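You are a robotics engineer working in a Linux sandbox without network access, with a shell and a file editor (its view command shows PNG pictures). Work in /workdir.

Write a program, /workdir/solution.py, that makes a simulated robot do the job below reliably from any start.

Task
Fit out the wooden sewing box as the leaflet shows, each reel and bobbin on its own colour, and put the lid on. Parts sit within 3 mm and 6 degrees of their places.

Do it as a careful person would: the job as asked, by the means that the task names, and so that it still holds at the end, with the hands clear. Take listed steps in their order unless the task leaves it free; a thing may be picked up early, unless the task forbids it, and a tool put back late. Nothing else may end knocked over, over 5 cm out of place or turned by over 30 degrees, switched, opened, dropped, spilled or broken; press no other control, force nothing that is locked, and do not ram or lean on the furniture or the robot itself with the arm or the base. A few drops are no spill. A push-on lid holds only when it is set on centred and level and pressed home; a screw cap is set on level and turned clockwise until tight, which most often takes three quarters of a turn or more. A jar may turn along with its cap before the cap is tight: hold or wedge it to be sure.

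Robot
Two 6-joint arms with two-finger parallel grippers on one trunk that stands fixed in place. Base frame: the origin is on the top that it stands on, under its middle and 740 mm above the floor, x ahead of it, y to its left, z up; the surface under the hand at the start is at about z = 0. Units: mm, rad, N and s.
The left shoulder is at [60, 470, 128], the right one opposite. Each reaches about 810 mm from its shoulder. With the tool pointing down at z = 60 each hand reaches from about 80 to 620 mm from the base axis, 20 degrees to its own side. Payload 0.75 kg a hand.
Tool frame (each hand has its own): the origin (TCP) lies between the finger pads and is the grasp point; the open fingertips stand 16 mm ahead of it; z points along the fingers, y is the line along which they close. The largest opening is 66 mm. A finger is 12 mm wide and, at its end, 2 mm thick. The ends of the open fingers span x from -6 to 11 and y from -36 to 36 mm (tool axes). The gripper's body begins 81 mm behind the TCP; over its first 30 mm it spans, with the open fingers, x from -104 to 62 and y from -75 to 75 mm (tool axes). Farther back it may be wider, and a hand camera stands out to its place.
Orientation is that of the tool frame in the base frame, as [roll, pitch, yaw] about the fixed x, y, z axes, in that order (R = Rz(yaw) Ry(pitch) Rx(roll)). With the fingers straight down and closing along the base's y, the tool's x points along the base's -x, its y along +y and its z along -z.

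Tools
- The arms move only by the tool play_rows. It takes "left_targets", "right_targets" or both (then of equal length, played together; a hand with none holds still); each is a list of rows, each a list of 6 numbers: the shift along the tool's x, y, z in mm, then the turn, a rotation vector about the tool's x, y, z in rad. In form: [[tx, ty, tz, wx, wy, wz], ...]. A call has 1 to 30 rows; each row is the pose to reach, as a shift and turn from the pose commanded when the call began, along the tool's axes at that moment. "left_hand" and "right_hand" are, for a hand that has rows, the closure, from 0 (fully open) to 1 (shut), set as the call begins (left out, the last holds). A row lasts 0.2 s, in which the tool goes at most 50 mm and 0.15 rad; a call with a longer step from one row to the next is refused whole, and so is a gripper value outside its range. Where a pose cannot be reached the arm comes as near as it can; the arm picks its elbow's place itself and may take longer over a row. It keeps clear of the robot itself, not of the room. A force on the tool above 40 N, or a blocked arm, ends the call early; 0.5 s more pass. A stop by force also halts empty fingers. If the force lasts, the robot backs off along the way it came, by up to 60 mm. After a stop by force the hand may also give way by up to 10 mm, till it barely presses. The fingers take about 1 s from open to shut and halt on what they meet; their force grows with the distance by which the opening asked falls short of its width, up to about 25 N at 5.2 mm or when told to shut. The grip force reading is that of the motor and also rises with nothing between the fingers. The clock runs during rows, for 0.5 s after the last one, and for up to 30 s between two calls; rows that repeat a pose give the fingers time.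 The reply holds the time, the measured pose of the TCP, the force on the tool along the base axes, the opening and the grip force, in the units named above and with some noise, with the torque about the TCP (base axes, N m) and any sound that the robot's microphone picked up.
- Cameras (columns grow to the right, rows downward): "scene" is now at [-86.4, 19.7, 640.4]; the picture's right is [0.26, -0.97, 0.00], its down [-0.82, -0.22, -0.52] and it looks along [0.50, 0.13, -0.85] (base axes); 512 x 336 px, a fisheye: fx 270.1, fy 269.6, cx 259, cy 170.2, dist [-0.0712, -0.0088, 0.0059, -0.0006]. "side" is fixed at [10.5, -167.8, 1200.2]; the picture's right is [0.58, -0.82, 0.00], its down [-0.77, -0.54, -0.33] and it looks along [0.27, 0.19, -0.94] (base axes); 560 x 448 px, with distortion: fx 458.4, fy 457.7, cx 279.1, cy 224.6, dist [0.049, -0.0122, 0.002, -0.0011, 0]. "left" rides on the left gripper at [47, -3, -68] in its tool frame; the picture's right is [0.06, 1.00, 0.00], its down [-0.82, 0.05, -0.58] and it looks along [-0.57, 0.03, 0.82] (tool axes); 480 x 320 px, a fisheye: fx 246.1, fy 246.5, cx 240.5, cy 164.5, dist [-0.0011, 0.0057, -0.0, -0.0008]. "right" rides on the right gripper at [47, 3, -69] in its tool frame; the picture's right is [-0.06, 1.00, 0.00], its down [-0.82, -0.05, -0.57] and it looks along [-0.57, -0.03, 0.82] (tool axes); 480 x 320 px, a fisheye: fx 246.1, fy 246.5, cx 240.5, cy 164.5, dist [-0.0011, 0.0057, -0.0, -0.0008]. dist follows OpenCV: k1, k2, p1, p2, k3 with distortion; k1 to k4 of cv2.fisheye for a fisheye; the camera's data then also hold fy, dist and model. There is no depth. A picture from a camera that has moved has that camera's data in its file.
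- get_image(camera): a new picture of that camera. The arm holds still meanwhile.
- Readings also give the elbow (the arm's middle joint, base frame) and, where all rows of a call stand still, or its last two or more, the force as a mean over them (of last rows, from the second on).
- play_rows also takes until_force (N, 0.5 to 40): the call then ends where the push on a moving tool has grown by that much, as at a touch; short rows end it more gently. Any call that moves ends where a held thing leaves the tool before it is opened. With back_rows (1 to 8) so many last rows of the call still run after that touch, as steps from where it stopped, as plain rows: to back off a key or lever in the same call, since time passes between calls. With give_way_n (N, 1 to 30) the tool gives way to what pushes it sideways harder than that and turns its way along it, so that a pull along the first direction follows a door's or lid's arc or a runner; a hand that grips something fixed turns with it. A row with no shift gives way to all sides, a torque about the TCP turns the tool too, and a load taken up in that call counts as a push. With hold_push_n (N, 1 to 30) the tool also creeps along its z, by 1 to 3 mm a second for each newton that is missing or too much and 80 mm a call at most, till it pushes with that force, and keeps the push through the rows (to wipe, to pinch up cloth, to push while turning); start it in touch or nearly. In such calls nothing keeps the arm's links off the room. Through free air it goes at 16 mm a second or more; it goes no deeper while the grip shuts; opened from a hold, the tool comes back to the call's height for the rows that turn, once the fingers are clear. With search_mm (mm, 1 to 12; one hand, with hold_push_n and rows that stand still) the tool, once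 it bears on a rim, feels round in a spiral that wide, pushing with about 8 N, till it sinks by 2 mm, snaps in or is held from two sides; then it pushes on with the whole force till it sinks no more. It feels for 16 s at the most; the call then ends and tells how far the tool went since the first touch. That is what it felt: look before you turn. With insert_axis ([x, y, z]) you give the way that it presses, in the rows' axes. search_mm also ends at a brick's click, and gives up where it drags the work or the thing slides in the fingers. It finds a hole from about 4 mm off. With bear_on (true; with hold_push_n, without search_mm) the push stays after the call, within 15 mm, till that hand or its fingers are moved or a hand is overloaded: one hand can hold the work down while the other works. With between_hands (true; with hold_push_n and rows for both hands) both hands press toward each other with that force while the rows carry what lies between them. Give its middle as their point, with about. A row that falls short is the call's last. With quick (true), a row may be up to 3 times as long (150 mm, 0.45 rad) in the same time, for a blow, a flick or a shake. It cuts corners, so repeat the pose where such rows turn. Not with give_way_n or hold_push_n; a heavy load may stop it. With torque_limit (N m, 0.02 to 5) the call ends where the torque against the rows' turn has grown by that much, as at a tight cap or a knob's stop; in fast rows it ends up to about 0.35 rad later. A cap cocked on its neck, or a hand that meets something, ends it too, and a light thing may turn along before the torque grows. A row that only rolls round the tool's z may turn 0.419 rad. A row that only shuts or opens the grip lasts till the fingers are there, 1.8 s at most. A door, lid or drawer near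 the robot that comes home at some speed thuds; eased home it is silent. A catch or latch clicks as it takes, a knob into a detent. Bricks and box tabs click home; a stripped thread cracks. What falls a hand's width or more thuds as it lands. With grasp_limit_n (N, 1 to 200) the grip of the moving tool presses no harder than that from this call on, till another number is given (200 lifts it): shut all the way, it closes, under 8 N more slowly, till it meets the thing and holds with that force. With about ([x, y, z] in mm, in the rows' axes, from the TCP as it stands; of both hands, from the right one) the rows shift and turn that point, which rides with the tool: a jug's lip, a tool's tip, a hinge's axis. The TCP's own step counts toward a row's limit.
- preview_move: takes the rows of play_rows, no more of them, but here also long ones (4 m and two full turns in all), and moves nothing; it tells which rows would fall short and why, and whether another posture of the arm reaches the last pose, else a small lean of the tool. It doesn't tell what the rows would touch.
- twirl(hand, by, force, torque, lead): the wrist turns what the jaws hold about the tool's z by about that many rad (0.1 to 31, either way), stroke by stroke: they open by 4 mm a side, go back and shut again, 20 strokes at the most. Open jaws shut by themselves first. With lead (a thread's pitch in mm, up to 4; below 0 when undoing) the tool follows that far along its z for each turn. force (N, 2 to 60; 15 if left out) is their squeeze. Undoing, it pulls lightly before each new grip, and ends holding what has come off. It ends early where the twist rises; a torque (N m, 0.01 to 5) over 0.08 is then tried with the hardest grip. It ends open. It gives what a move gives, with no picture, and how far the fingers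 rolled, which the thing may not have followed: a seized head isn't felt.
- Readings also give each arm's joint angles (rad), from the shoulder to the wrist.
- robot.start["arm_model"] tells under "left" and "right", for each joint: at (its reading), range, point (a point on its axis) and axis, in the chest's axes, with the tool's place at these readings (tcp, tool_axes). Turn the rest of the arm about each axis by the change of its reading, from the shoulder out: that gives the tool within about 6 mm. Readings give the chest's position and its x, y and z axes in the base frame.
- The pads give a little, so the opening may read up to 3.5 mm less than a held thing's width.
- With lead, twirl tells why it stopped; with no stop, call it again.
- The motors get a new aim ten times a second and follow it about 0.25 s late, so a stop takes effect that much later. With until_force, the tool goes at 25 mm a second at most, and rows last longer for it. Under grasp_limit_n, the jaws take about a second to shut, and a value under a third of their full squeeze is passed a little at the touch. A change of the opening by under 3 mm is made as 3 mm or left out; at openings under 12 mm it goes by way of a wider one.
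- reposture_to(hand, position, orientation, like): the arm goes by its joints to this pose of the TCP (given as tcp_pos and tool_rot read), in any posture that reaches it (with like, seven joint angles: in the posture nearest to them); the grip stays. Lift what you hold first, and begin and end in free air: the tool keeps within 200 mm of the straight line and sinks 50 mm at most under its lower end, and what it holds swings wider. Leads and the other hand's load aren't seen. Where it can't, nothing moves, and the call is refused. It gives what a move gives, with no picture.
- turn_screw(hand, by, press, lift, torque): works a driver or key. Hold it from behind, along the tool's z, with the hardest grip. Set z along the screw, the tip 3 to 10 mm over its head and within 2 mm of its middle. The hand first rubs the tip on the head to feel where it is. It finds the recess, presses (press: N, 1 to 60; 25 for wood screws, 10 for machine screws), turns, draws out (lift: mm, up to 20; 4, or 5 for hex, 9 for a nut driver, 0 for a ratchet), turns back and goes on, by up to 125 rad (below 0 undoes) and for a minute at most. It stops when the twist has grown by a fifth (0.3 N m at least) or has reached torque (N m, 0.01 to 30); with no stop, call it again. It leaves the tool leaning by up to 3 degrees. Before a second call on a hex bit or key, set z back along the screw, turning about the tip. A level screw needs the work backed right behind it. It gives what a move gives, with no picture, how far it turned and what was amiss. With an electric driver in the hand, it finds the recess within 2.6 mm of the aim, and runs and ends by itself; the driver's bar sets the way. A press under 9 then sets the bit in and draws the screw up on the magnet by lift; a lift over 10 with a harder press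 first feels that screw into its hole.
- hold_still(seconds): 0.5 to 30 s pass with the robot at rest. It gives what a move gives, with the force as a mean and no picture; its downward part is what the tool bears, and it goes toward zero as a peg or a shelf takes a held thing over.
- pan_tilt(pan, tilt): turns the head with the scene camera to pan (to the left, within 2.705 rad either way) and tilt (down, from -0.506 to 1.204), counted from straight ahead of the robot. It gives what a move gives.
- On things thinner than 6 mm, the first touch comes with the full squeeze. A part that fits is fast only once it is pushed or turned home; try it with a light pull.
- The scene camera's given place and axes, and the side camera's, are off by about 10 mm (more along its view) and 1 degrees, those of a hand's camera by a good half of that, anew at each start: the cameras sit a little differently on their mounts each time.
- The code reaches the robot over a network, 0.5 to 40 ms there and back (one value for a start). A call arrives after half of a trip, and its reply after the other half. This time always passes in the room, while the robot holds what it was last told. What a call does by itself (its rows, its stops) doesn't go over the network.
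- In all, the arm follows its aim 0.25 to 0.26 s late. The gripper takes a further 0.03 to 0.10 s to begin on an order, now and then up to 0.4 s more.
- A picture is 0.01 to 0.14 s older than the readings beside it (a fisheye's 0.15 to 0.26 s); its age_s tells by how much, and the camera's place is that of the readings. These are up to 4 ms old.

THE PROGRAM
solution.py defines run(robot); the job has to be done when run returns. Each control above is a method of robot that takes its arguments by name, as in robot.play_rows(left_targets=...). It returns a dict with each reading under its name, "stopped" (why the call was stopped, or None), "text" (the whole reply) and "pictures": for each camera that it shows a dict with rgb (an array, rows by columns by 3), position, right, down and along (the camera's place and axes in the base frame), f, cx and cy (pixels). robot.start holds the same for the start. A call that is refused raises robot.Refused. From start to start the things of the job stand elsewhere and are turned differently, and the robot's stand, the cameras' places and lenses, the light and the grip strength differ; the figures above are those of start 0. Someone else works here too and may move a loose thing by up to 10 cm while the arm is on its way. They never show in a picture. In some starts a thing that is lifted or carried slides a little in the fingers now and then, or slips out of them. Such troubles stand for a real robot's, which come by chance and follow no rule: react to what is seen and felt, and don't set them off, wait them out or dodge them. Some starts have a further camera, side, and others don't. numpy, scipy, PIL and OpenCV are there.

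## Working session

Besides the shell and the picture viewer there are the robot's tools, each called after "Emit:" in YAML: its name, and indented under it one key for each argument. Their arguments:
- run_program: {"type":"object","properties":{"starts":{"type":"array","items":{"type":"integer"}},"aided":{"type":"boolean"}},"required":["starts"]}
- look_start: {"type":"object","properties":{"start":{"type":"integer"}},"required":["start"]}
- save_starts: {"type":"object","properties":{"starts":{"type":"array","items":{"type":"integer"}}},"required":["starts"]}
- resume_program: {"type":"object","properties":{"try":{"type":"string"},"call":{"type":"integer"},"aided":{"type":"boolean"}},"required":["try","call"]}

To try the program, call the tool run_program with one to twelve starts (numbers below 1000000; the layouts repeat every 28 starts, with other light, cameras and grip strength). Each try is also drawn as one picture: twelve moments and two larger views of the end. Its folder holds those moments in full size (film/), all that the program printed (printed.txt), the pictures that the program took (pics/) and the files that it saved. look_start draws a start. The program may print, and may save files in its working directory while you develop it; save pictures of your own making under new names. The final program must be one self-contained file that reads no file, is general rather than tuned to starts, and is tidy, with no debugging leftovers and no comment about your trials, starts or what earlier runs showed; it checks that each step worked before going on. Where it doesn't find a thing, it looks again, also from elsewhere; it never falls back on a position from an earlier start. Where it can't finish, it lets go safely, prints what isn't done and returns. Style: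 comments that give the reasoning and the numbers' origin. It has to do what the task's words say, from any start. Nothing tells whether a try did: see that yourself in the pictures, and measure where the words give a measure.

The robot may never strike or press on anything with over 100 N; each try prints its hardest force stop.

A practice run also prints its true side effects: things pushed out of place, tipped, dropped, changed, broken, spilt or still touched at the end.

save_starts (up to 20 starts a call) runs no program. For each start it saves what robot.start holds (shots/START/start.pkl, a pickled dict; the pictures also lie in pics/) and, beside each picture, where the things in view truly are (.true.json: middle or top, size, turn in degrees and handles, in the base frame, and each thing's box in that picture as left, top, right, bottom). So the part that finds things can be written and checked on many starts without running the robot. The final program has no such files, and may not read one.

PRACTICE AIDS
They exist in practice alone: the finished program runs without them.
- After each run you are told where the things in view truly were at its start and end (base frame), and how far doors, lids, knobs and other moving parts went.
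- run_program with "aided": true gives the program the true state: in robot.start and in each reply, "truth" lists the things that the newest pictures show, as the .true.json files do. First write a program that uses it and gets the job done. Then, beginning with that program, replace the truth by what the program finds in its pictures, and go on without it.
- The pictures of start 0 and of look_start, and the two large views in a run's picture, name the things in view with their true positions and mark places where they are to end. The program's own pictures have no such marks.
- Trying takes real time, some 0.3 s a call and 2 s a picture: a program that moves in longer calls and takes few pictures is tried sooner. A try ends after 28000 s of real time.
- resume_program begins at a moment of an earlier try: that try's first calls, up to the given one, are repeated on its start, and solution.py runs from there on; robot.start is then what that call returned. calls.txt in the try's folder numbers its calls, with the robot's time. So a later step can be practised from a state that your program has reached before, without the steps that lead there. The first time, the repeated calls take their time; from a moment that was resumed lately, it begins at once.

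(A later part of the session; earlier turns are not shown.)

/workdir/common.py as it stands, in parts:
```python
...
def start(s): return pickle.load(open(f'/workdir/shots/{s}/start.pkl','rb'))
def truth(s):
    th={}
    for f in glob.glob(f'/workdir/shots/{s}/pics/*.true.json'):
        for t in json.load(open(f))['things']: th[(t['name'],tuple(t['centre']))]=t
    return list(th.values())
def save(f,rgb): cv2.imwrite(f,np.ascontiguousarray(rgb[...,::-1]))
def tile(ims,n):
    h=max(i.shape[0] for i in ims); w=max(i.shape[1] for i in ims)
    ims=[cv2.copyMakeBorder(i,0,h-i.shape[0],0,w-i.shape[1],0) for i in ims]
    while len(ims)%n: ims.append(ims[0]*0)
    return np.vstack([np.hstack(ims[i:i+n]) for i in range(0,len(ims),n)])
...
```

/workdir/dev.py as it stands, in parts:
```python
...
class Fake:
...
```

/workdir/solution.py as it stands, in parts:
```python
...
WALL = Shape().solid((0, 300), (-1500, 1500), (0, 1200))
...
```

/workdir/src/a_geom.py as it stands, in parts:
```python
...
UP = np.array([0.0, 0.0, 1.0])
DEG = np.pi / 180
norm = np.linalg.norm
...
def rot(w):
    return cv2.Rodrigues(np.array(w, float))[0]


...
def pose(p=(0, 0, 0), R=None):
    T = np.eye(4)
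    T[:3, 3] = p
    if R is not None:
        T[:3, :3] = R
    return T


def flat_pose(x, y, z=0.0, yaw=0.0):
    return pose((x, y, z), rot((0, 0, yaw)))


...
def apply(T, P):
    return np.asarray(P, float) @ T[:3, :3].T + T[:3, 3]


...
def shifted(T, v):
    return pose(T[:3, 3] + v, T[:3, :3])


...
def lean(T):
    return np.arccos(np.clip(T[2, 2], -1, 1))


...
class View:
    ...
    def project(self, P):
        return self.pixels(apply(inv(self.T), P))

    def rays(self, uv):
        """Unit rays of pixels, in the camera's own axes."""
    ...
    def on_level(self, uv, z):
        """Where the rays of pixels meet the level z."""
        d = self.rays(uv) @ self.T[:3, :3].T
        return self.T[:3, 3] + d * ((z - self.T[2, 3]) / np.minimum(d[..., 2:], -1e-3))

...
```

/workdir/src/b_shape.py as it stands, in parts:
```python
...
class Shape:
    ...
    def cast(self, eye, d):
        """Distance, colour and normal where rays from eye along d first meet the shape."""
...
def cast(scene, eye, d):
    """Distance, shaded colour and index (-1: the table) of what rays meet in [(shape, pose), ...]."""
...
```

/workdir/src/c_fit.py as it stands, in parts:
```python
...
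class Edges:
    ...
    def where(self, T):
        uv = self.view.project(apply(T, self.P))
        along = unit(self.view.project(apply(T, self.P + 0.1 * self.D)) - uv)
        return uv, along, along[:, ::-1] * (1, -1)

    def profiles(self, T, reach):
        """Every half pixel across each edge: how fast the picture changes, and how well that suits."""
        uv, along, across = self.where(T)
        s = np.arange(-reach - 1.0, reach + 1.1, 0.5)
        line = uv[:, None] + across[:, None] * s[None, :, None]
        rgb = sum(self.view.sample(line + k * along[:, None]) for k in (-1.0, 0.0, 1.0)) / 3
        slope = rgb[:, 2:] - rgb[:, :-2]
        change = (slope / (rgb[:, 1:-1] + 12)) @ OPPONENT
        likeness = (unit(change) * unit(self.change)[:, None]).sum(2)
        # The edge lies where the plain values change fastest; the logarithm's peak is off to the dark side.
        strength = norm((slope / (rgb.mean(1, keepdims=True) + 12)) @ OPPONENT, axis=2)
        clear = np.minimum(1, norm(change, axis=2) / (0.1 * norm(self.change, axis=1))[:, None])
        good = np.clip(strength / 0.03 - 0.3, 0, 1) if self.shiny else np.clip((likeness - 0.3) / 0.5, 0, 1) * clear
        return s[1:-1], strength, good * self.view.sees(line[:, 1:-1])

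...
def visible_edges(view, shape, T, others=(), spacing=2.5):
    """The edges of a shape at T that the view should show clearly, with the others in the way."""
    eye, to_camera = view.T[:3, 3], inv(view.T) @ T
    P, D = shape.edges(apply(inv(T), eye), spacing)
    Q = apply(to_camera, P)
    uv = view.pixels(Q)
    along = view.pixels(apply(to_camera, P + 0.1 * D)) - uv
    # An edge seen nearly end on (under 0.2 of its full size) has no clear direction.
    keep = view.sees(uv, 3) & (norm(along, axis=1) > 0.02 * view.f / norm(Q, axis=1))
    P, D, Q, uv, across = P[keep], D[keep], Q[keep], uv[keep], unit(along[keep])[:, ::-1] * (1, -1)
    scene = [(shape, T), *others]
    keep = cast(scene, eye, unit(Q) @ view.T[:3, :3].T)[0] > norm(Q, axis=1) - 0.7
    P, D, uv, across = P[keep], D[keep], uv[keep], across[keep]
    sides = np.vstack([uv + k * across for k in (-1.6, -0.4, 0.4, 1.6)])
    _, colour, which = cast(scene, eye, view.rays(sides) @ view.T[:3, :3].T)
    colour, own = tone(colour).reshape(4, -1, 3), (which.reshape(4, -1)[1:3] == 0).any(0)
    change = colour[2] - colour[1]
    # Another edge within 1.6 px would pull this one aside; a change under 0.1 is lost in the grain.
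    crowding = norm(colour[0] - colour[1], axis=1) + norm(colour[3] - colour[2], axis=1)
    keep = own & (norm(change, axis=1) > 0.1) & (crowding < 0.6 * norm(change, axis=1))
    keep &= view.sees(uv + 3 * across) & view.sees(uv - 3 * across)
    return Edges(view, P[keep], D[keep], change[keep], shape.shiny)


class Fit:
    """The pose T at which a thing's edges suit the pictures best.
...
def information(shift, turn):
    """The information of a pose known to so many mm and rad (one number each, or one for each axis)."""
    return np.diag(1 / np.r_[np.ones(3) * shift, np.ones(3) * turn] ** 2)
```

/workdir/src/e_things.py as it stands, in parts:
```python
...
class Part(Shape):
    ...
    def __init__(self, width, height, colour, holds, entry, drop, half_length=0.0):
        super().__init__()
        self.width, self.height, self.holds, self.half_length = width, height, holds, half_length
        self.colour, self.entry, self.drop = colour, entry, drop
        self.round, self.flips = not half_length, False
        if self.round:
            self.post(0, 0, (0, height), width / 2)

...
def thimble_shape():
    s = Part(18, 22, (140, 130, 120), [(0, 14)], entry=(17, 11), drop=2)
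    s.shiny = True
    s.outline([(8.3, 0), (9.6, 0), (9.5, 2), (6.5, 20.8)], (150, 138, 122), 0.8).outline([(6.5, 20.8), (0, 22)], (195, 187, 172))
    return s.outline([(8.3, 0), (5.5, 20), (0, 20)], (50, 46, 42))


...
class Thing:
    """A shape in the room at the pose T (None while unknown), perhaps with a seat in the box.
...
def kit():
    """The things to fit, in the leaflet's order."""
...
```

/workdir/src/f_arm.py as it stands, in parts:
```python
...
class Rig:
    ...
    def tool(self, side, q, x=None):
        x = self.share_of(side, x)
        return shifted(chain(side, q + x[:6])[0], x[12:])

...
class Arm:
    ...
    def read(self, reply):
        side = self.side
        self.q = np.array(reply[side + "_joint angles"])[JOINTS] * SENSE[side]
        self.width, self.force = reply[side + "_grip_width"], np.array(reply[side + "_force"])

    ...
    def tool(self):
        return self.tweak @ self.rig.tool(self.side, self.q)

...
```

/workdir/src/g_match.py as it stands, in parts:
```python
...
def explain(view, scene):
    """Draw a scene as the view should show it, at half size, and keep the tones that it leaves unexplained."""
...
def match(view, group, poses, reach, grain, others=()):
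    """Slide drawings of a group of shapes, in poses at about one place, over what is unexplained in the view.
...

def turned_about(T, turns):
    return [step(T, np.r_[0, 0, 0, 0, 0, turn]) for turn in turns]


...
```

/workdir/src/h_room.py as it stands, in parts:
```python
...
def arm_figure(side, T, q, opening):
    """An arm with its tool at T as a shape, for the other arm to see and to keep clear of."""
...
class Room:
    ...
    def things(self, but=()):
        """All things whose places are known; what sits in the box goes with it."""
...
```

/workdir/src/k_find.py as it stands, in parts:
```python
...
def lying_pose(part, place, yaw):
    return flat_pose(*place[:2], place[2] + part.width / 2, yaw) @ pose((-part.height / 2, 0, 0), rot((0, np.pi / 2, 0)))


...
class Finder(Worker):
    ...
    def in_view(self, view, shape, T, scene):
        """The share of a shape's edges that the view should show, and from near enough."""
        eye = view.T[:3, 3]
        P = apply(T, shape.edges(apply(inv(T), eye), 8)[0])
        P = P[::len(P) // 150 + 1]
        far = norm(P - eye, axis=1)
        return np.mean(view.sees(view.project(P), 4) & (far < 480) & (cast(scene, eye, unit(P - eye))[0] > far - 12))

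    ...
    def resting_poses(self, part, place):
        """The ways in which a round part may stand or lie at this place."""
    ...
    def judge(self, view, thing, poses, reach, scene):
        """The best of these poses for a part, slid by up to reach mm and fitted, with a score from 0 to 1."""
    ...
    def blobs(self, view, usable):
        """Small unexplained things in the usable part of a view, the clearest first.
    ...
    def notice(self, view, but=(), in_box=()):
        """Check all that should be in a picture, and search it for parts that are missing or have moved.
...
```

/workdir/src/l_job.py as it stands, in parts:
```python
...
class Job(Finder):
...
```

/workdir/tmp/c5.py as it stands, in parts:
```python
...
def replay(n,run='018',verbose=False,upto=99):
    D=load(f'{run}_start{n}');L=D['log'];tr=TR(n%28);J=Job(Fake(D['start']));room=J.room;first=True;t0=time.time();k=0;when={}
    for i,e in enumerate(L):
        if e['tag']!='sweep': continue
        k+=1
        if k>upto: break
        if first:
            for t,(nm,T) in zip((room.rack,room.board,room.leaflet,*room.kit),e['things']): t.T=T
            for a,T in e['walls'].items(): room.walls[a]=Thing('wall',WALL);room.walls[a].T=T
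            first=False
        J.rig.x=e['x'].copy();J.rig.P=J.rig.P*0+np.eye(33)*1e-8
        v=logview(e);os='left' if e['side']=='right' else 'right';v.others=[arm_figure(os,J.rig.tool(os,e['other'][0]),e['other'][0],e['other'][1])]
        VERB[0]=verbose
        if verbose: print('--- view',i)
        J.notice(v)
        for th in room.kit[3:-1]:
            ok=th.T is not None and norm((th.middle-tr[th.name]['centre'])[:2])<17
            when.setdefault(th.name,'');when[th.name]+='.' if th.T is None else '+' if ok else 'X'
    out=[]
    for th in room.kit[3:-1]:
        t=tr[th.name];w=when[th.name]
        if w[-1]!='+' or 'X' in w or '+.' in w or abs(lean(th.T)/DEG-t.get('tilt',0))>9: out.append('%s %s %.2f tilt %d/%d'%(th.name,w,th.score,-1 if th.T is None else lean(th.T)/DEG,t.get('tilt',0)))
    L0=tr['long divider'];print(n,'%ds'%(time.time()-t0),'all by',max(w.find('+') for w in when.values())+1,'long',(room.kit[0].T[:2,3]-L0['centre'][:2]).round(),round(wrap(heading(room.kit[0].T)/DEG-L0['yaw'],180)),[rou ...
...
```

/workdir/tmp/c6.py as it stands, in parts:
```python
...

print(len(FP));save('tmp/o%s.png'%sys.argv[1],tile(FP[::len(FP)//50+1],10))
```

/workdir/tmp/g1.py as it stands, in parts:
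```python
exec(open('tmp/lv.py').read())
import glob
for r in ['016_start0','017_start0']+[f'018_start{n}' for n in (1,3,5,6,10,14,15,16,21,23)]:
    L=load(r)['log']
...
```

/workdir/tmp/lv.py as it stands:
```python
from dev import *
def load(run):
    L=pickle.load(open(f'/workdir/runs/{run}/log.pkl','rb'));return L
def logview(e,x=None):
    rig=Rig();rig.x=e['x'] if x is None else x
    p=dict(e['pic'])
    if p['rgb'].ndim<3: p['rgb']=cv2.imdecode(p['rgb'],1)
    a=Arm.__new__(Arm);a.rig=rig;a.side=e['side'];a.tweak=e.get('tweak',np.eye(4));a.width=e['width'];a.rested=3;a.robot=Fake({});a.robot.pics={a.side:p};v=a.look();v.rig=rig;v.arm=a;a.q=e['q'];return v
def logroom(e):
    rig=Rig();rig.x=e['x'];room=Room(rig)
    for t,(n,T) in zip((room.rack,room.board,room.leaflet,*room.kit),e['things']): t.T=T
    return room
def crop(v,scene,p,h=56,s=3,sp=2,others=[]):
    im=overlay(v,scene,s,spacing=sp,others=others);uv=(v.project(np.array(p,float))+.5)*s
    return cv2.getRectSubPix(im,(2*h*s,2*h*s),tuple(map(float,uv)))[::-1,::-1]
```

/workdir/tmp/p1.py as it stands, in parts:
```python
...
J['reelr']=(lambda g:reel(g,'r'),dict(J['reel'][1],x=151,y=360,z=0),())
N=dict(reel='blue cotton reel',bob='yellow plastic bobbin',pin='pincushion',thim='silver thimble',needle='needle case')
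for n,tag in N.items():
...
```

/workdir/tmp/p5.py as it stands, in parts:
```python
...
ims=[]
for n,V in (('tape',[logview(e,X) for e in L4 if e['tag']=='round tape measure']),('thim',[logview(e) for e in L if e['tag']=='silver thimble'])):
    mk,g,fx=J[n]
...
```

```bash
cd /workdir; cat > tmp/c7.py <<'E'
exec(open('tmp/lv.py').read())
def TR(n): return {t['name'].replace(' cotton','').replace(' plastic','').replace('round ','').replace('silver ',''):t for t in truth(n)}
ims=[]
for n in map(int,sys.argv[1:]):
    D=load(f'018_start{n}');L=D['log'];tr=TR(n%28);J=Job(Fake(D['start']));room=J.room;first=True
    for i,e in enumerate(L):
        if not e['tag']: continue
        if first:
            for t,(nm,T) in zip((room.rack,room.board,room.leaflet,*room.kit),e['things']): t.T=T
            for a,T in e['walls'].items(): room.walls[a]=Thing('wall',WALL);room.walls[a].T=T
            first=False
        J.rig.x=e['x'].copy();J.rig.P=J.rig.P*0+np.eye(33)*1e-8
        v=logview(e);os='left' if e['side']=='right' else 'right';v.others=[arm_figure(os,J.rig.tool(os,e['other'][0]),e['other'][0],e['other'][1])]
        if e['tag']=='sweep': J.notice(v);continue
        name=e['tag'].replace(' cotton','').replace(' plastic','').replace('round ','').replace('silver ','')
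        th=[t for t in room.kit if t.name==name][0];t=tr[name];p=np.array(t['centre'],float)
        J.notice(v,but=[th])
        scene=room.scene([th])+[(room.feet,np.eye(4)),*v.others];explain(v,scene)
        s,T=J.judge(v,th,J.resting_poses(th.shape,p),20,scene)
        if T is None: print(n,name,'none');T=flat_pose(p[0],p[1])
        else: print(n,name,'%.2f'%s,(apply(T,(0,0,th.shape.height/2))-p).round(),'tilt %d/%d'%(lean(T)/DEG,t.get('tilt',0)),'az %d'%(np.arctan2(T[1,2],T[0,2])/DEG),'d %d'%norm(v.T[:3,3]-p))
        if 'thimble' in name: ims.append(crop(v,[(th.shape,T)],apply(T,(0,0,10)),h=36,s=2,others=scene))
save('tmp/o%s.png'%sys.argv[1],tile(ims,6))
E
(./py tmp/c7.py 1 3 5 6 10 > tmp/a.txt 2>&1 &  ./py tmp/c7.py 14 15 16 21 23 > tmp/b.txt 2>&1; wait); cat tmp/a.txt tmp/b.txt; ./py -c "
import cv2,numpy as np
a,b=cv2.imread('tmp/o1.png'),cv2.imread('tmp/o14.png');cv2.imwrite('tmp/o.png',np.vstack([a,b]))"
```

```text
1 pincushion 0.91 [ 1.  4. -1.] tilt 14/15 az -175 d 205
1 pincushion 0.90 [ 1.  4. -1.] tilt 13/15 az -179 d 205
1 pincushion 0.88 [-1.  5. -1.] tilt 13/15 az -174 d 245
1 thimble 0.73 [1. 5. 0.] tilt 1/0 az -37 d 203
1 thimble 0.83 [2. 4. 0.] tilt 0/0 az -149 d 206
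1 thimble 0.75 [ 1.  6. -0.] tilt 0/0 az 29 d 204
3 thimble 0.47 [  1. -20.   0.] tilt 89/95 az 120 d 200
3 thimble 0.51 [-5.  9.  2.] tilt 1/95 az -58 d 199
3 thimble 0.73 [-2.  3. -1.] tilt 94/95 az -94 d 203
5 blue reel 0.79 [-1.  1. -0.] tilt 90/90 az 4 d 202
5 blue reel 0.79 [0. 1. 0.] tilt 89/90 az 4 d 203
5 blue reel 0.73 [0. 0. 0.] tilt 88/90 az 5 d 202
5 thimble 0.65 [-0. -0.  0.] tilt 2/0 az -51 d 200
5 thimble 0.90 [-0. -0.  0.] tilt 0/0 az 32 d 203
5 thimble 0.92 [ 0. -1.  0.] tilt 0/0 az -98 d 203
6 green reel 0.62 [-11.  -2.  -3.] tilt 0/20 az 86 d 203
6 green reel 0.46 [ -7.   5. -11.] tilt 90/20 az 119 d 203
6 green reel 0.63 [-13.   1.  -3.] tilt 9/20 az -74 d 203
6 thimble 0.45 [-1. 10.  0.] tilt 0/0 az 45 d 203
6 thimble 0.51 [-16.  -1.   0.] tilt 2/0 az -44 d 203
6 thimble 0.74 [-12.   5.   0.] tilt 0/0 az -85 d 203
10 green reel 0.73 [3. 1. 1.] tilt 87/90 az 86 d 190
10 green reel 0.70 [ 5.  1. -1.] tilt 93/90 az 83 d 191
10 green reel 0.81 [4. 2. 0.] tilt 88/90 az 86 d 193
10 tape measure 0.91 [2. 2. 0.] tilt 18/22 az 178 d 196
10 tape measure 0.87 [2. 1. 0.] tilt 17/22 az -179 d 193
10 tape measure 0.61 [3. 2. 1.] tilt 3/22 az -137 d 193
10 thimble 0.60 [3. 2. 0.] tilt 2/0 az -81 d 190
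10 thimble 0.81 [ 4.  1. -0.] tilt 2/0 az 148 d 194
10 thimble 0.73 [3. 1. 0.] tilt 0/0 az -49 d 189
10 needle case 0.66 [ 3.  1. -1.] tilt 91/90 az -179 d 192
10 needle case 0.83 [ 2.  1. -1.] tilt 92/90 az -179 d 193
10 needle case 0.70 [ 3. -0. -1.] tilt 91/90 az -178 d 193
14 blue reel 0.79 [-2. -3. -1.] tilt 93/90 az -1 d 200
14 blue reel 0.84 [-2. -2. -1.] tilt 91/90 az 0 d 198
14 blue reel 0.70 [-2. -3. -1.] tilt 92/90 az -3 d 199
14 pincushion 0.91 [-2. -1.  0.] tilt 12/13 az 86 d 199
14 pincushion 0.85 [-1. -3.  3.] tilt 13/13 az 89 d 200
14 pincushion 0.83 [-1. -2. -4.] tilt 9/13 az 81 d 198
14 tape measure 0.78 [-2. -1. -1.] tilt 19/20 az 175 d 199
14 tape measure 0.76 [-1. -2. -1.] tilt 19/20 az 177 d 201
14 tape measure 0.76 [-2. -2. -1.] tilt 19/20 az 178 d 201
14 thimble 0.78 [-1. -0. -0.] tilt 2/0 az -123 d 199
14 thimble 0.75 [-1. -1.  0.] tilt 0/0 az 128 d 201
14 thimble 0.74 [-2.  0. -0.] tilt 0/0 az -63 d 240
15 red reel 0.82 [-4.  3. -3.] tilt 98/90 az -1 d 204
15 red reel 0.83 [-2.  3. -1.] tilt 91/90 az -1 d 206
15 red reel 0.72 [-4.  2. -1.] tilt 93/90 az -4 d 205
15 blue reel 0.72 [-2.  2. -1.] tilt 92/90 az 1 d 205
15 blue reel 0.81 [-2.  1. -2.] tilt 93/90 az 1 d 206
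15 blue reel 0.67 [-2.  3.  0.] tilt 88/90 az 3 d 247
15 thimble 0.62 [-2.  2.  0.] tilt 2/0 az -59 d 205
15 thimble 0.45 [ 1. 20. -0.] tilt 0/0 az -94 d 205
15 thimble 0.90 [-2.  3.  0.] tilt 0/0 az 148 d 204
16 tape measure 0.80 [ 7.  2. -4.] tilt 6/11 az -96 d 199
16 tape measure 0.72 [3. 3. 3.] tilt 10/11 az -91 d 200
16 tape measure 0.80 [6. 2. 0.] tilt 10/11 az -89 d 200
16 thimble 0.67 [5. 4. 0.] tilt 1/0 az -35 d 200
16 thimble 0.79 [5. 4. 0.] tilt 0/0 az 31 d 200
16 thimble 0.81 [6. 3. 0.] tilt 1/0 az -63 d 200
16 needle case 0.80 [ 5.  5. -1.] tilt 91/90 az 88 d 201
16 needle case 0.75 [ 4.  4. -1.] tilt 91/90 az 89 d 200
21 pincushion 0.90 [-3.  0.  0.] tilt 24/25 az -178 d 194
21 pincushion 0.88 [-3.  0.  0.] tilt 24/25 az 179 d 193
21 pincushion 0.85 [-2. -0.  0.] tilt 24/25 az -177 d 194
21 thimble 0.50 [16. -8. -0.] tilt 90/95 az 150 d 193
21 thimble 0.57 [-5.  6.  2.] tilt 1/95 az -1 d 193
21 thimble 0.83 [-1.  0. -1.] tilt 93/95 az -90 d 195
23 blue reel 0.62 [-1.  5.  1.] tilt 87/90 az 90 d 188
23 blue reel 0.70 [ 3.  2. -3.] tilt 97/90 az 84 d 189
23 blue reel 0.76 [-2.  5. -0.] tilt 88/90 az 89 d 186
23 thimble 0.58 [-5.  4.  0.] tilt 2/0 az -5 d 189
23 thimble 0.42 [ 6. 15. -2.] tilt 90/0 az -179 d 189
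23 thimble 0.51 [-4.  5.  0.] tilt 2/0 az -72 d 186
```

View /workdir/tmp/o.png

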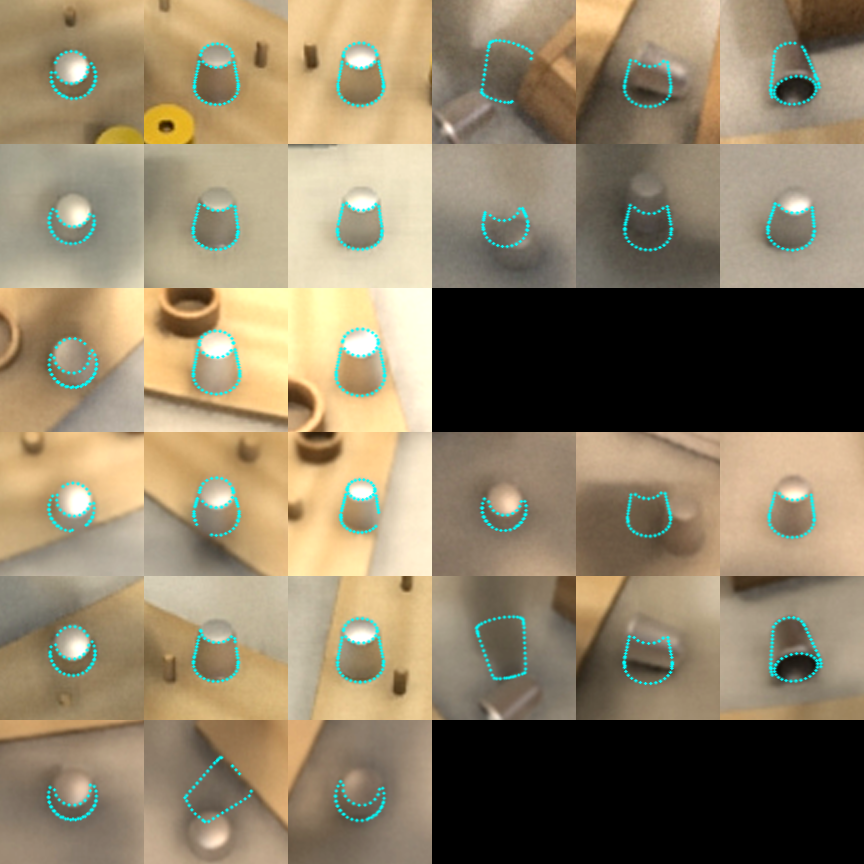

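```bash
cd /workdir; python - <<'E'
import re
p='src/c_fit.py';s=open(p).read()
s=s.replace('''        good = np.clip(strength / 0.03 - 0.3, 0, 1) if self.shiny else np.clip((likeness - 0.3) / 0.5, 0, 1) * clear
''','''        good = np.clip((likeness - 0.3) / 0.5, 0, 1) * clear
        if self.shiny:
            # Less the slope of its surroundings (2.5 px), a soft shadow leaves nothing.
            change = np.float32(change[..., 0])
            strength = np.abs(change - cv2.GaussianBlur(change, (0, 1), 5, sigmaY=0.01)) * 2
            good = np.clip(strength / 0.015 - 0.4, 0, 1)
''')
s=s.replace('''    keep = own & (norm(change, axis=1) > 0.1) & (crowding < 0.6 * norm(change, axis=1))
''','''    keep = own & (norm(change, axis=1) > 0.1) & (crowding < 0.6 * norm(change, axis=1))
    if shape.shiny:
        keep |= np.not_equal(*(which.reshape(4, -1)[1:3] == 0))
''')
s=s.replace("np.minimum(1, norm(change, axis=2) / (0.1 * norm(self.change, axis=1))[:, None])","np.minimum(1, norm(change, axis=2) / (0.1 * norm(self.change, axis=1) + 1e-6)[:, None])")
open(p,'w').write(s)
E
cat > tmp/c8.py <<'E'
exec(open('tmp/lv.py').read())
def TR(n): return {t['name'].replace(' cotton','').replace(' plastic','').replace('round ','').replace('silver ',''):t for t in truth(n)}
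# cache the scenes of the thimble's close views
out=[]
for n in (1,3,5,6,10,14,15,16,21,23):
    D=load(f'018_start{n}');L=D['log'];tr=TR(n%28);J=Job(Fake(D['start']));room=J.room;first=True
    for i,e in enumerate(L):
        if not e['tag']: continue
        if first:
            for t,(nm,T) in zip((room.rack,room.board,room.leaflet,*room.kit),e['things']): t.T=T
            for a,T in e['walls'].items(): room.walls[a]=Thing('wall',WALL);room.walls[a].T=T
            first=False
        J.rig.x=e['x'].copy();J.rig.P=J.rig.P*0+np.eye(33)*1e-8
        v=logview(e);os='left' if e['side']=='right' else 'right';v.others=[arm_figure(os,J.rig.tool(os,e['other'][0]),e['other'][0],e['other'][1])]
        if e['tag']=='sweep': J.notice(v);continue
        if 'thimble' not in e['tag']: continue
        th=room.kit[-3];J.notice(v,but=[th]);e=dict(e);e['things']=[(t.name,t.T) for t in (room.rack,room.board,room.leaflet,*room.kit)]
        out.append((n,e,tr['thimble']))
pickle.dump(out,open('tmp/th.pkl','wb'))
E
./py tmp/c8.py
cat > tmp/c9.py <<'E'
exec(open('tmp/lv.py').read())
ims=[]
for n,e,t in pickle.load(open('tmp/th.pkl','rb')):
    J=Job(Fake(start(n)));J.room=room=logroom(e);J.rig=room.rig;v=logview(e);v.others=[];th=room.kit[-3];p=np.array(t['centre'],float)
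    scene=room.scene([th])+[(room.feet,np.eye(4))];explain(v,scene)
    s,T=J.judge(v,th,J.resting_poses(th.shape,p),20,scene)
    if T is None: print(n,'none');T=flat_pose(p[0],p[1])
    else: print(n,'%.2f'%s,(apply(T,(0,0,th.shape.height/2))-p).round(),'tilt %d/%d'%(lean(T)/DEG,t.get('tilt',0)),'az %d'%(np.arctan2(T[1,2],T[0,2])/DEG),end=' | ' if len(ims)%3<2 else '\n')
    ims.append(crop(v,[(th.shape,T)],apply(T,(0,0,10)),h=36,s=2,others=scene))
save('tmp/o.png',tile(ims,6))
E
./py tmp/c9.py
```

```text
1 0.73 [1. 5. 0.] tilt 1/0 az -68 | 1 0.80 [2. 4. 0.] tilt 1/0 az -160 | 1 0.78 [1. 6. 0.] tilt 1/0 az 54
3 0.56 [  1. -18.  -0.] tilt 90/95 az 122 | 3 0.59 [-6.  8.  2.] tilt 3/95 az -63 | 3 0.79 [-1.  3.  0.] tilt 89/95 az -94
5 0.68 [-0. -0.  0.] tilt 1/0 az -57 | 5 0.87 [-0. -0.  0.] tilt 0/0 az 131 | 5 0.90 [ 0. -1.  0.] tilt 0/0 az 127
6 0.45 [-1. 10. -0.] tilt 1/0 az -30 | 6 0.59 [-17.  -2.  -0.] tilt 4/0 az -35 | 6 0.75 [-12.   6.   0.] tilt 0/0 az 29
10 0.68 [3. 2. 0.] tilt 2/0 az -21 | 10 0.82 [3. 1. 0.] tilt 0/0 az 27 | 10 0.66 [3. 1. 0.] tilt 2/0 az 162
14 0.78 [-2. -0. -0.] tilt 1/0 az -37 | 14 0.69 [-2. -1.  0.] tilt 0/0 az -7 | 14 0.72 [-2. -0.  0.] tilt 2/0 az -169
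15 0.72 [-3.  2.  0.] tilt 1/0 az -42 | 15 0.44 [ 4. 20.  0.] tilt 0/0 az 147 | 15 0.88 [-2.  3.  0.] tilt 1/0 az 95
16 0.69 [5. 4. 0.] tilt 0/0 az -67 | 16 0.80 [5. 4. 0.] tilt 0/0 az 133 | 16 0.79 [6. 3. 0.] tilt 0/0 az 30
21 0.48 [16. -8. -0.] tilt 90/95 az 150 | 21 0.59 [-5.  5.  2.] tilt 2/95 az -33 | 21 0.82 [-1.  0. -0.] tilt 91/95 az -90
23 0.63 [-5.  4.  0.] tilt 1/0 az -7 | 23 0.45 [ 6. 16. -2.] tilt 90/0 az 179 | 23 0.56 [-4.  6. -0.] tilt 1/0 az 149
```

```bash
cd /workdir; python - <<'E'
p='src/g_match.py';s=open(p).read()
s=s.replace('''def turned_about(''','''def match_outline(view, shape, poses, reach, others=()):
    """As match, for a shiny thing: its shades change with the light, so only sharp edges along its outline count."""
    if not hasattr(view, "grain"):
        light = np.log(view.smooth.sum(2) + 36)
        light = cv2.GaussianBlur(light, (0, 0), 0.7) - cv2.GaussianBlur(light, (0, 0), 2.2)
        slope = (cv2.Sobel(light, -1, 1, 0) + 1j * cv2.Sobel(light, -1, 0, 1)) / 8
        # Squaring the slope makes dark-to-light and light-to-dark alike; the picture's noise sets what is sharp.
        view.grain = slope ** 2 / (np.abs(slope) ** 2 + (NOISE * np.median(np.abs(slope[view.free]))) ** 2) * view.free
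    found = []
    for T in poses:
        edges, middle = visible_edges(view, shape, T, others, 1.5), apply(T, (0, 0, shape.height / 2))
        if len(edges) < 20:
            continue
        uv, _, across = edges.where(T)
        play = int(reach * view.f / norm(middle - view.T[:3, 3]))
        slides = np.mgrid[-play:play + 1, -play:play + 1].reshape(2, -1).T
        col, row = (np.round(uv).astype(int) + slides[:, None]).T
        score = ((across @ (1, -1j)) ** 2 @ view.grain[row.clip(0, view.h - 1), col.clip(0, view.w - 1)]).real / len(uv)
        place = view.on_level(view.project(middle) + slides[score.argmax()], middle[2])
        found.append((score.max(), shifted(T, place - middle)))
    return sorted(found, key=lambda f: -f[0])


NOISE=2.0
def turned_about(''')
open(p,'w').write(s)
E
cat > tmp/c9.py <<'E'
exec(open('tmp/lv.py').read())
ims=[];NOISE=float(sys.argv[1])
for n,e,t in pickle.load(open('tmp/th.pkl','rb')):
    J=Job(Fake(start(n)));J.room=room=logroom(e);J.rig=room.rig;v=logview(e);v.others=[];th=room.kit[-3];p=np.array(t['centre'],float)
    scene=room.scene([th])+[(room.feet,np.eye(4))];explain(v,scene);t0=time.time()
    F=match_outline(v,th.shape,J.resting_poses(th.shape,p),20,scene);s,T=F[0];dt=time.time()-t0
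    G=match_outline(v,th.shape,J.resting_poses(th.shape,p+(45,20,0)),20,scene)
    print(n,'%.2f %.2f (%.2f)'%(s,F[1][0],G[0][0] if G else 0),(apply(T,(0,0,th.shape.height/2))-p).round(),'tilt %d/%d'%(lean(T)/DEG,t.get('tilt',0)),'az %d'%(np.arctan2(T[1,2],T[0,2])/DEG),end=' | ' if len(ims)%3<2 else '\n')
    ims.append(crop(v,[(th.shape,T)],apply(T,(0,0,10)),h=36,s=2,others=scene))
save('tmp/o.png',tile(ims,6));print(dt)
E
./py tmp/c9.py 2; ./py tmp/c9.py 1.2
```

```text
1 0.89 0.57 (0.23) [2. 5. 0.] tilt 0/0 az 0 | 1 0.74 0.51 (0.31) [2. 3. 0.] tilt 0/0 az 0 | 1 0.72 0.56 (0.20) [1. 6. 0.] tilt 0/0 az 0
3 0.42 0.41 (0.29) [6. 1. 0.] tilt 90/95 az 0 | 3 0.39 0.39 (0.33) [-6.  2.  0.] tilt 90/95 az -90 | 3 0.51 0.42 (0.13) [-0.  3.  0.] tilt 90/95 az -90
5 0.81 0.50 (0.23) [-1.  0.  0.] tilt 0/0 az 0 | 5 0.72 0.61 (0.29) [-1. -1.  0.] tilt 0/0 az 0 | 5 0.75 0.60 (0.25) [ 0. -1.  0.] tilt 0/0 az 0
6 0.32 0.26 (0.10) [-13.   5.   0.] tilt 0/0 az 0 | 6 0.56 0.46 (0.10) [-12.   6.   0.] tilt 0/0 az 0 | 6 0.59 0.54 (0.25) [-13.   5.   0.] tilt 0/0 az 0
10 0.79 0.74 (0.68) [ 7.  1. -7.] tilt 12/0 az -179 | 10 0.60 0.56 (0.62) [4. 1. 0.] tilt 0/0 az 0 | 10 0.66 0.61 (0.65) [3. 0. 0.] tilt 0/0 az 0
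14 0.96 0.78 (0.32) [-1. -2. -8.] tilt 0/0 az 0 | 14 0.70 0.61 (0.28) [ 1.  1. -8.] tilt 0/0 az 0 | 14 0.57 0.51 (0.32) [-2. -0.  0.] tilt 0/0 az 0
15 0.63 0.33 (0.48) [-3.  2.  0.] tilt 0/0 az 0 | 15 0.48 0.37 (0.53) [-1.  1.  0.] tilt 0/0 az 0 | 15 0.67 0.52 (0.35) [-2.  3.  0.] tilt 0/0 az 0
16 0.81 0.44 (0.28) [5. 4. 0.] tilt 0/0 az 0 | 16 0.81 0.60 (0.39) [5. 4. 0.] tilt 0/0 az 0 | 16 0.67 0.56 (0.26) [5. 3. 0.] tilt 0/0 az 0
21 0.46 0.37 (0.44) [-2. 20.  0.] tilt 90/95 az -90 | 21 0.48 0.34 (0.41) [-0.  3.  0.] tilt 90/95 az -90 | 21 0.67 0.54 (0.18) [-1.  1.  0.] tilt 90/95 az -90
23 0.73 0.42 (0.48) [-5.  5.  0.] tilt 0/0 az 0 | 23 0.78 0.51 (0.35) [-6.  4.  0.] tilt 0/0 az 0 | 23 0.49 0.44 (0.42) [-4.  4.  0.] tilt 0/0 az 0
0.07395720481872559
1 0.89 0.57 (0.23) [2. 5. 0.] tilt 0/0 az 0 | 1 0.74 0.51 (0.31) [2. 3. 0.] tilt 0/0 az 0 | 1 0.72 0.56 (0.20) [1. 6. 0.] tilt 0/0 az 0
3 0.42 0.41 (0.29) [6. 1. 0.] tilt 90/95 az 0 | 3 0.39 0.39 (0.33) [-6.  2.  0.] tilt 90/95 az -90 | 3 0.51 0.42 (0.13) [-0.  3.  0.] tilt 90/95 az -90
5 0.81 0.50 (0.23) [-1.  0.  0.] tilt 0/0 az 0 | 5 0.72 0.61 (0.29) [-1. -1.  0.] tilt 0/0 az 0 | 5 0.75 0.60 (0.25) [ 0. -1.  0.] tilt 0/0 az 0
6 0.32 0.26 (0.10) [-13.   5.   0.] tilt 0/0 az 0 | 6 0.56 0.46 (0.10) [-12.   6.   0.] tilt 0/0 az 0 | 6 0.59 0.54 (0.25) [-13.   5.   0.] tilt 0/0 az 0
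10 0.79 0.74 (0.68) [ 7.  1. -7.] tilt 12/0 az -179 | 10 0.60 0.56 (0.62) [4. 1. 0.] tilt 0/0 az 0 | 10 0.66 0.61 (0.65) [3. 0. 0.] tilt 0/0 az 0
14 0.96 0.78 (0.32) [-1. -2. -8.] tilt 0/0 az 0 | 14 0.70 0.61 (0.28) [ 1.  1. -8.] tilt 0/0 az 0 | 14 0.57 0.51 (0.32) [-2. -0.  0.] tilt 0/0 az 0
15 0.63 0.33 (0.48) [-3.  2.  0.] tilt 0/0 az 0 | 15 0.48 0.37 (0.53) [-1.  1.  0.] tilt 0/0 az 0 | 15 0.67 0.52 (0.35) [-2.  3.  0.] tilt 0/0 az 0
16 0.81 0.44 (0.28) [5. 4. 0.] tilt 0/0 az 0 | 16 0.81 0.60 (0.39) [5. 4. 0.] tilt 0/0 az 0 | 16 0.67 0.56 (0.26) [5. 3. 0.] tilt 0/0 az 0
21 0.46 0.37 (0.44) [-2. 20.  0.] tilt 90/95 az -90 | 21 0.48 0.34 (0.41) [-0.  3.  0.] tilt 90/95 az -90 | 21 0.67 0.54 (0.18) [-1.  1.  0.] tilt 90/95 az -90
23 0.73 0.42 (0.48) [-5.  5.  0.] tilt 0/0 az 0 | 23 0.78 0.51 (0.35) [-6.  4.  0.] tilt 0/0 az 0 | 23 0.49 0.44 (0.42) [-4.  4.  0.] tilt 0/0 az 0
0.06443190574645996
```

```bash
cd /workdir; cat > tmp/c10.py <<'E'
exec(open('tmp/lv.py').read())
def TR(n): return {t['name'].replace(' cotton','').replace(' plastic','').replace('round ','').replace('silver ',''):t for t in truth(n)}
ims=[]
for n,name in ((6,'green cotton reel'),(10,'green cotton reel'),(23,'blue cotton reel'),(3,'silver thimble'),(21,'silver thimble'),(15,'red cotton reel')):
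    L=load(f'018_start{n}')['log']
    for e in L:
        if e['tag']==name:
            v=logview(e);t=[t for t in truth(n) if t['name']==name][0];ims.append(crop(v,[],t['centre'],h=72,s=1+0,sp=2))
print([t for t in truth(6) if 'reel' in t['name']])
save('tmp/o.png',big(tile(ims,6),1.4))
E
./py tmp/c10.py
```

```text
[{'name': 'red cotton reel', 'centre': [163.0, 310.0, 30.0], 'size': [28.0, 28.0, 44.0], 'yaw': -154.0, 'tilt': 0, 'foot_top_z': [8.0, 52.0], 'box': [152, -55, 184, -26]}, {'name': 'blue cotton reel', 'centre': [488.0, 296.0, 22.0], 'size': [28.0, 28.0, 44.0], 'yaw': -144.0, 'tilt': 0, 'foot_top_z': [0.0, 44.0], 'box': [165, 138, 184, 163]}, {'name': 'green cotton reel', 'centre': [240.0, 167.0, 25.0], 'size': [28.0, 28.0, 44.0], 'yaw': -173.0, 'tilt': 20, 'foot_top_z': [-1.0, 52.0], 'box': [66, 7, 104, 37]}, {'name': 'yellow cotton reel', 'centre': [415.0, 309.0, 22.0], 'size': [28.0, 28.0, 44.0], 'yaw': -149.0, 'tilt': 0, 'foot_top_z': [0.0, 44.0], 'box': [167, 101, 187, 126]}]
```

View /workdir/tmp/o.png

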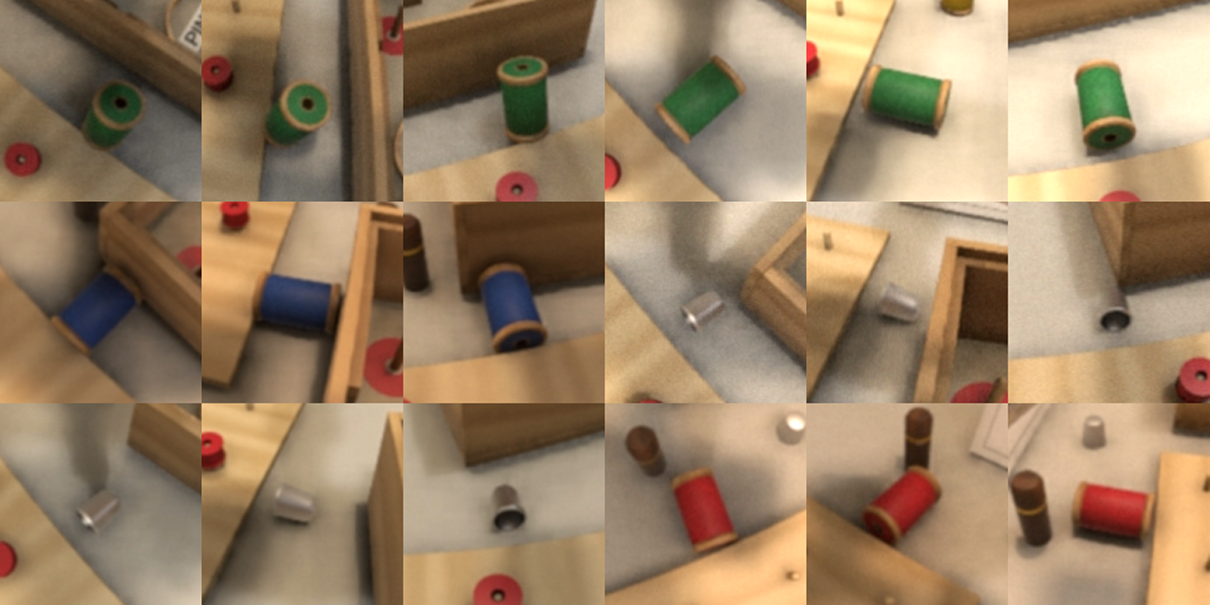

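```bash
cd /workdir; python - <<'E'
p='src/k_find.py';s=open(p).read()
s=s.replace('''    return flat_pose(*place[:2], place[2] + part.width / 2, yaw) @ pose((-part.height / 2, 0, 0), rot((0, np.pi / 2, 0)))
''','''    return flat_pose(*place[:2], place[2] + part.width / 2, yaw) @ pose(R=rot((0, part.topples, 0))) @ pose(-UP * part.height / 2)
''')
open(p,'w').write(s)
p='src/e_things.py';s=open(p).read()
s=s.replace("self.round, self.flips = not half_length, False","self.round, self.flips, self.topples = not half_length, False, 90 * DEG")
s=s.replace("    s.shiny = True\n","    s.shiny, s.topples = True, 96 * DEG\n")
open(p,'w').write(s)
E
cat > tmp/c11.py <<'E'
exec(open('tmp/lv.py').read())
def TR(n): return {t['name'].replace(' cotton','').replace(' plastic','').replace('round ','').replace('silver ',''):t for t in truth(n)}
rows=[]
for n in map(int,sys.argv[1:]):
    D=load(f'018_start{n}');L=D['log'];tr=TR(n%28);J=Job(Fake(D['start']));room=J.room;first=True;th=room.kit[-3];part=th.shape;views=[]
    for i,e in enumerate(L):
        if not e['tag']: continue
        if first:
            for t,(nm,T) in zip((room.rack,room.board,room.leaflet,*room.kit),e['things']): t.T=T
            for a,T in e['walls'].items(): room.walls[a]=Thing('wall',WALL);room.walls[a].T=T
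            first=False
        J.rig.x=e['x'].copy();J.rig.P=J.rig.P*0+np.eye(33)*1e-8
        v=logview(e);os='left' if e['side']=='right' else 'right';v.others=[arm_figure(os,J.rig.tool(os,e['other'][0]),e['other'][0],e['other'][1])]
        if e['tag']=='sweep': J.notice(v,but=[th])
        views.append((i,v))
    off=np.median([t.middle-tr[t.name]['centre'] for t in room.kit[3:-1] if t.T is not None],axis=0);p=tr['thimble']['centre']+off*(1,1,0)
    for i,v in views:
        fixed=room.things([th]);scene=[(t.shape,t.T) for t in fixed]+[(room.feet,np.eye(4)),*v.others];explain(v,scene);eye=v.T[:3,3]
        ground=np.isin(v.behind,[-1]+[k for k,t in enumerate(fixed) if t is room.board]);k=0;got=False
        for uv,rest,contrast,behind in J.blobs(v,ground):
            ray=v.T[:3,:3]@v.rays(uv);place=eye+ray*(cast(scene,eye,ray[None])[0][0]+14/ray[2])
            if norm(place-eye)>470 or not(-50<place[0]<760 and -520<place[1]<700) or ray[2]>-.4: continue
            if not(norm(contrast[1:])<.2 and norm(contrast)<.4): continue
            k+=1
            if k>12: break
            F=match_outline(v,part,J.resting_poses(part,place),13,scene)
            for o,T in F[:2]:
                if J.in_view(v,part,T,scene)<.6: continue
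                grain=np.clip(norm(T[:3,3]-eye)/v.f,part.width/20,2.5)
                m=match(v,[(part,np.eye(4))],[T],grain*1.01,grain,scene)
                fit=Fit(lambda T:[visible_edges(v,part,T,scene,1.5)],T,information((3,3,.5),(.06,.06,.1)),(3,2))
                mid=apply(T,(0,0,11));true=norm((mid-p)[:2])<7
                rows.append(dict(n=n,i=i,k=k,true=true,o=o,m=m[0][0] if m else 0,s=fit.share,c=fit.count,d=norm(mid-eye),lean=lean(T),mid=mid,con=contrast,vis=J.in_view(v,part,T,scene),im=crop(v,[],mid,h=24,s=2),slant=np.arccos(-ray[2])));got|=true
        T=flat_pose(p[0],p[1],p[2]-11)
        if not got and J.in_view(v,part,T,scene)>.85: print(n,i,'missed at',round(norm(p-eye)),k)
pickle.dump(rows,open('tmp/rows%s.pkl'%sys.argv[1],'wb'))
E
(./py tmp/c11.py 1 3 5 6 10 > tmp/a.txt 2>&1 &  ./py tmp/c11.py 14 15 16 21 23 > tmp/b.txt 2>&1; wait); cat tmp/a.txt tmp/b.txt | tr '\n' ';'
cat > tmp/c12.py <<'E'
from dev import *
R=pickle.load(open('tmp/rows1.pkl','rb'))+pickle.load(open('tmp/rows14.pkl','rb'))
for r in R: r['f']=.4*r['o']+.4*r['m']+.2*r['s']*min(1,r['c']/25)
best={}
for r in R:
    k=(r['n'],r['i'],r['true'],None if r['true'] else tuple((r['mid'][:2]/15).round()))
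    if k not in best or r['f']>best[k]['f']: best[k]=r
B=sorted(best.values(),key=lambda r:-r['f'])
for n in (1,3,5,6,10,14,15,16,21,23):
    print(n,'T',' '.join('%.2f(%d)'%(r['f'],r['d']) for r in B if r['n']==n and r['true']),'  F',' '.join('%.2f'%r['f'] for r in [r for r in B if r['n']==n and not r['true']][:6]))
F=[r for r in B if not r['true']][:40];print([(r['n'],round(r['o'],2),round(float(r['m']),2),round(float(r['s']),2),int(r['d']),int(r['lean']/DEG)) for r in F[:20]])
save('tmp/o.png',tile([r['im'] for r in F],10))
E
./py tmp/c12.py | sed 's/np.float[0-9]*//g'
```

```text
1 15 missed at 328 13;1 16 missed at 315 13;3 29 missed at 309 13;3 30 missed at 200 13;3 31 missed at 199 13;5 15 missed at 383 13;5 26 missed at 298 13;6 25 missed at 285 13;10 37 missed at 213 13;14 17 missed at 307 13;14 21 missed at 301 13;14 23 missed at 265 13;14 31 missed at 229 13;14 34 missed at 215 13;14 37 missed at 199 13;14 38 missed at 201 13;15 25 missed at 302 13;16 14 missed at 311 13;16 16 missed at 307 13;21 29 missed at 401 13;21 32 missed at 195 13;1 T 0.79(467) 0.78(203) 0.77(208) 0.75(200) 0.72(301) 0.70(420) 0.66(271)   F 0.66 0.66 0.65 0.65 0.64 0.64
3 T 0.64(201) 0.58(435) 0.57(422) 0.46(316)   F 0.63 0.62 0.61 0.60 0.59 0.57
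5 T 0.85(204) 0.85(203) 0.74(343) 0.71(200)   F 0.75 0.63 0.62 0.61 0.60 0.58
6 T 0.85(408) 0.71(197) 0.69(310) 0.48(198) 0.48(198)   F 0.65 0.65 0.64 0.64 0.63 0.61
10 T 0.80(241) 0.77(283) 0.73(318) 0.73(378) 0.72(466) 0.71(188) 0.70(196) 0.68(350) 0.62(350) 0.59(203) 0.48(191)   F 0.70 0.65 0.63 0.63 0.63 0.61
14 T 0.68(240) 0.60(404)   F 0.68 0.65 0.63 0.62 0.60 0.60
15 T 0.86(261) 0.86(402) 0.84(433) 0.80(211) 0.78(203) 0.77(228) 0.68(288) 0.67(205) 0.54(204)   F 0.67 0.63 0.63 0.62 0.61 0.60
16 T 0.84(291) 0.79(204) 0.77(198) 0.76(405) 0.76(272) 0.74(200) 0.73(224) 0.66(318)   F 0.67 0.63 0.62 0.62 0.61 0.61
21 T 0.57(322) 0.43(322) 0.39(330) 0.37(193) 0.22(193)   F 0.71 0.66 0.66 0.66 0.63 0.63
23 T 0.78(311) 0.78(305) 0.59(188) 0.55(186) 0.19(188)   F 0.64 0.64 0.63 0.63 0.62 0.61
[(5, (0.8), 0.63, 0.87, 253, 96), (21, (0.6), 0.79, 0.8, 405, 96), (10, (0.63), 0.72, 0.77, 237, 96), (14, (0.81), 0.44, 0.89, 235, 96), (16, (0.79), 0.43, 0.9, 305, 0), (15, (0.51), 0.73, 0.86, 429, 96), (1, (0.61), 0.7, 0.7, 249, 96), (1, (0.61), 0.59, 0.88, 433, 96), (21, (0.73), 0.54, 0.76, 303, 96), (21, (0.55), 0.62, 0.96, 360, 96), (21, (0.85), 0.31, 0.96, 295, 0), (14, (0.67), 0.49, 0.96, 272, 96), (1, (0.77), 0.43, 0.87, 172, 0), (1, (0.77), 0.43, 0.86, 312, 0), (10, (0.69), 0.52, 0.83, 301, 96), (6, (0.53), 0.66, 0.86, 348, 96), (6, (0.57), 0.55, 1.0, 365, 96), (6, (0.67), 0.57, 0.75, 345, 96), (23, (0.66), 0.53, 0.82, 295, 0), (6, (0.57), 0.59, 0.88, 448, 96)]
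```

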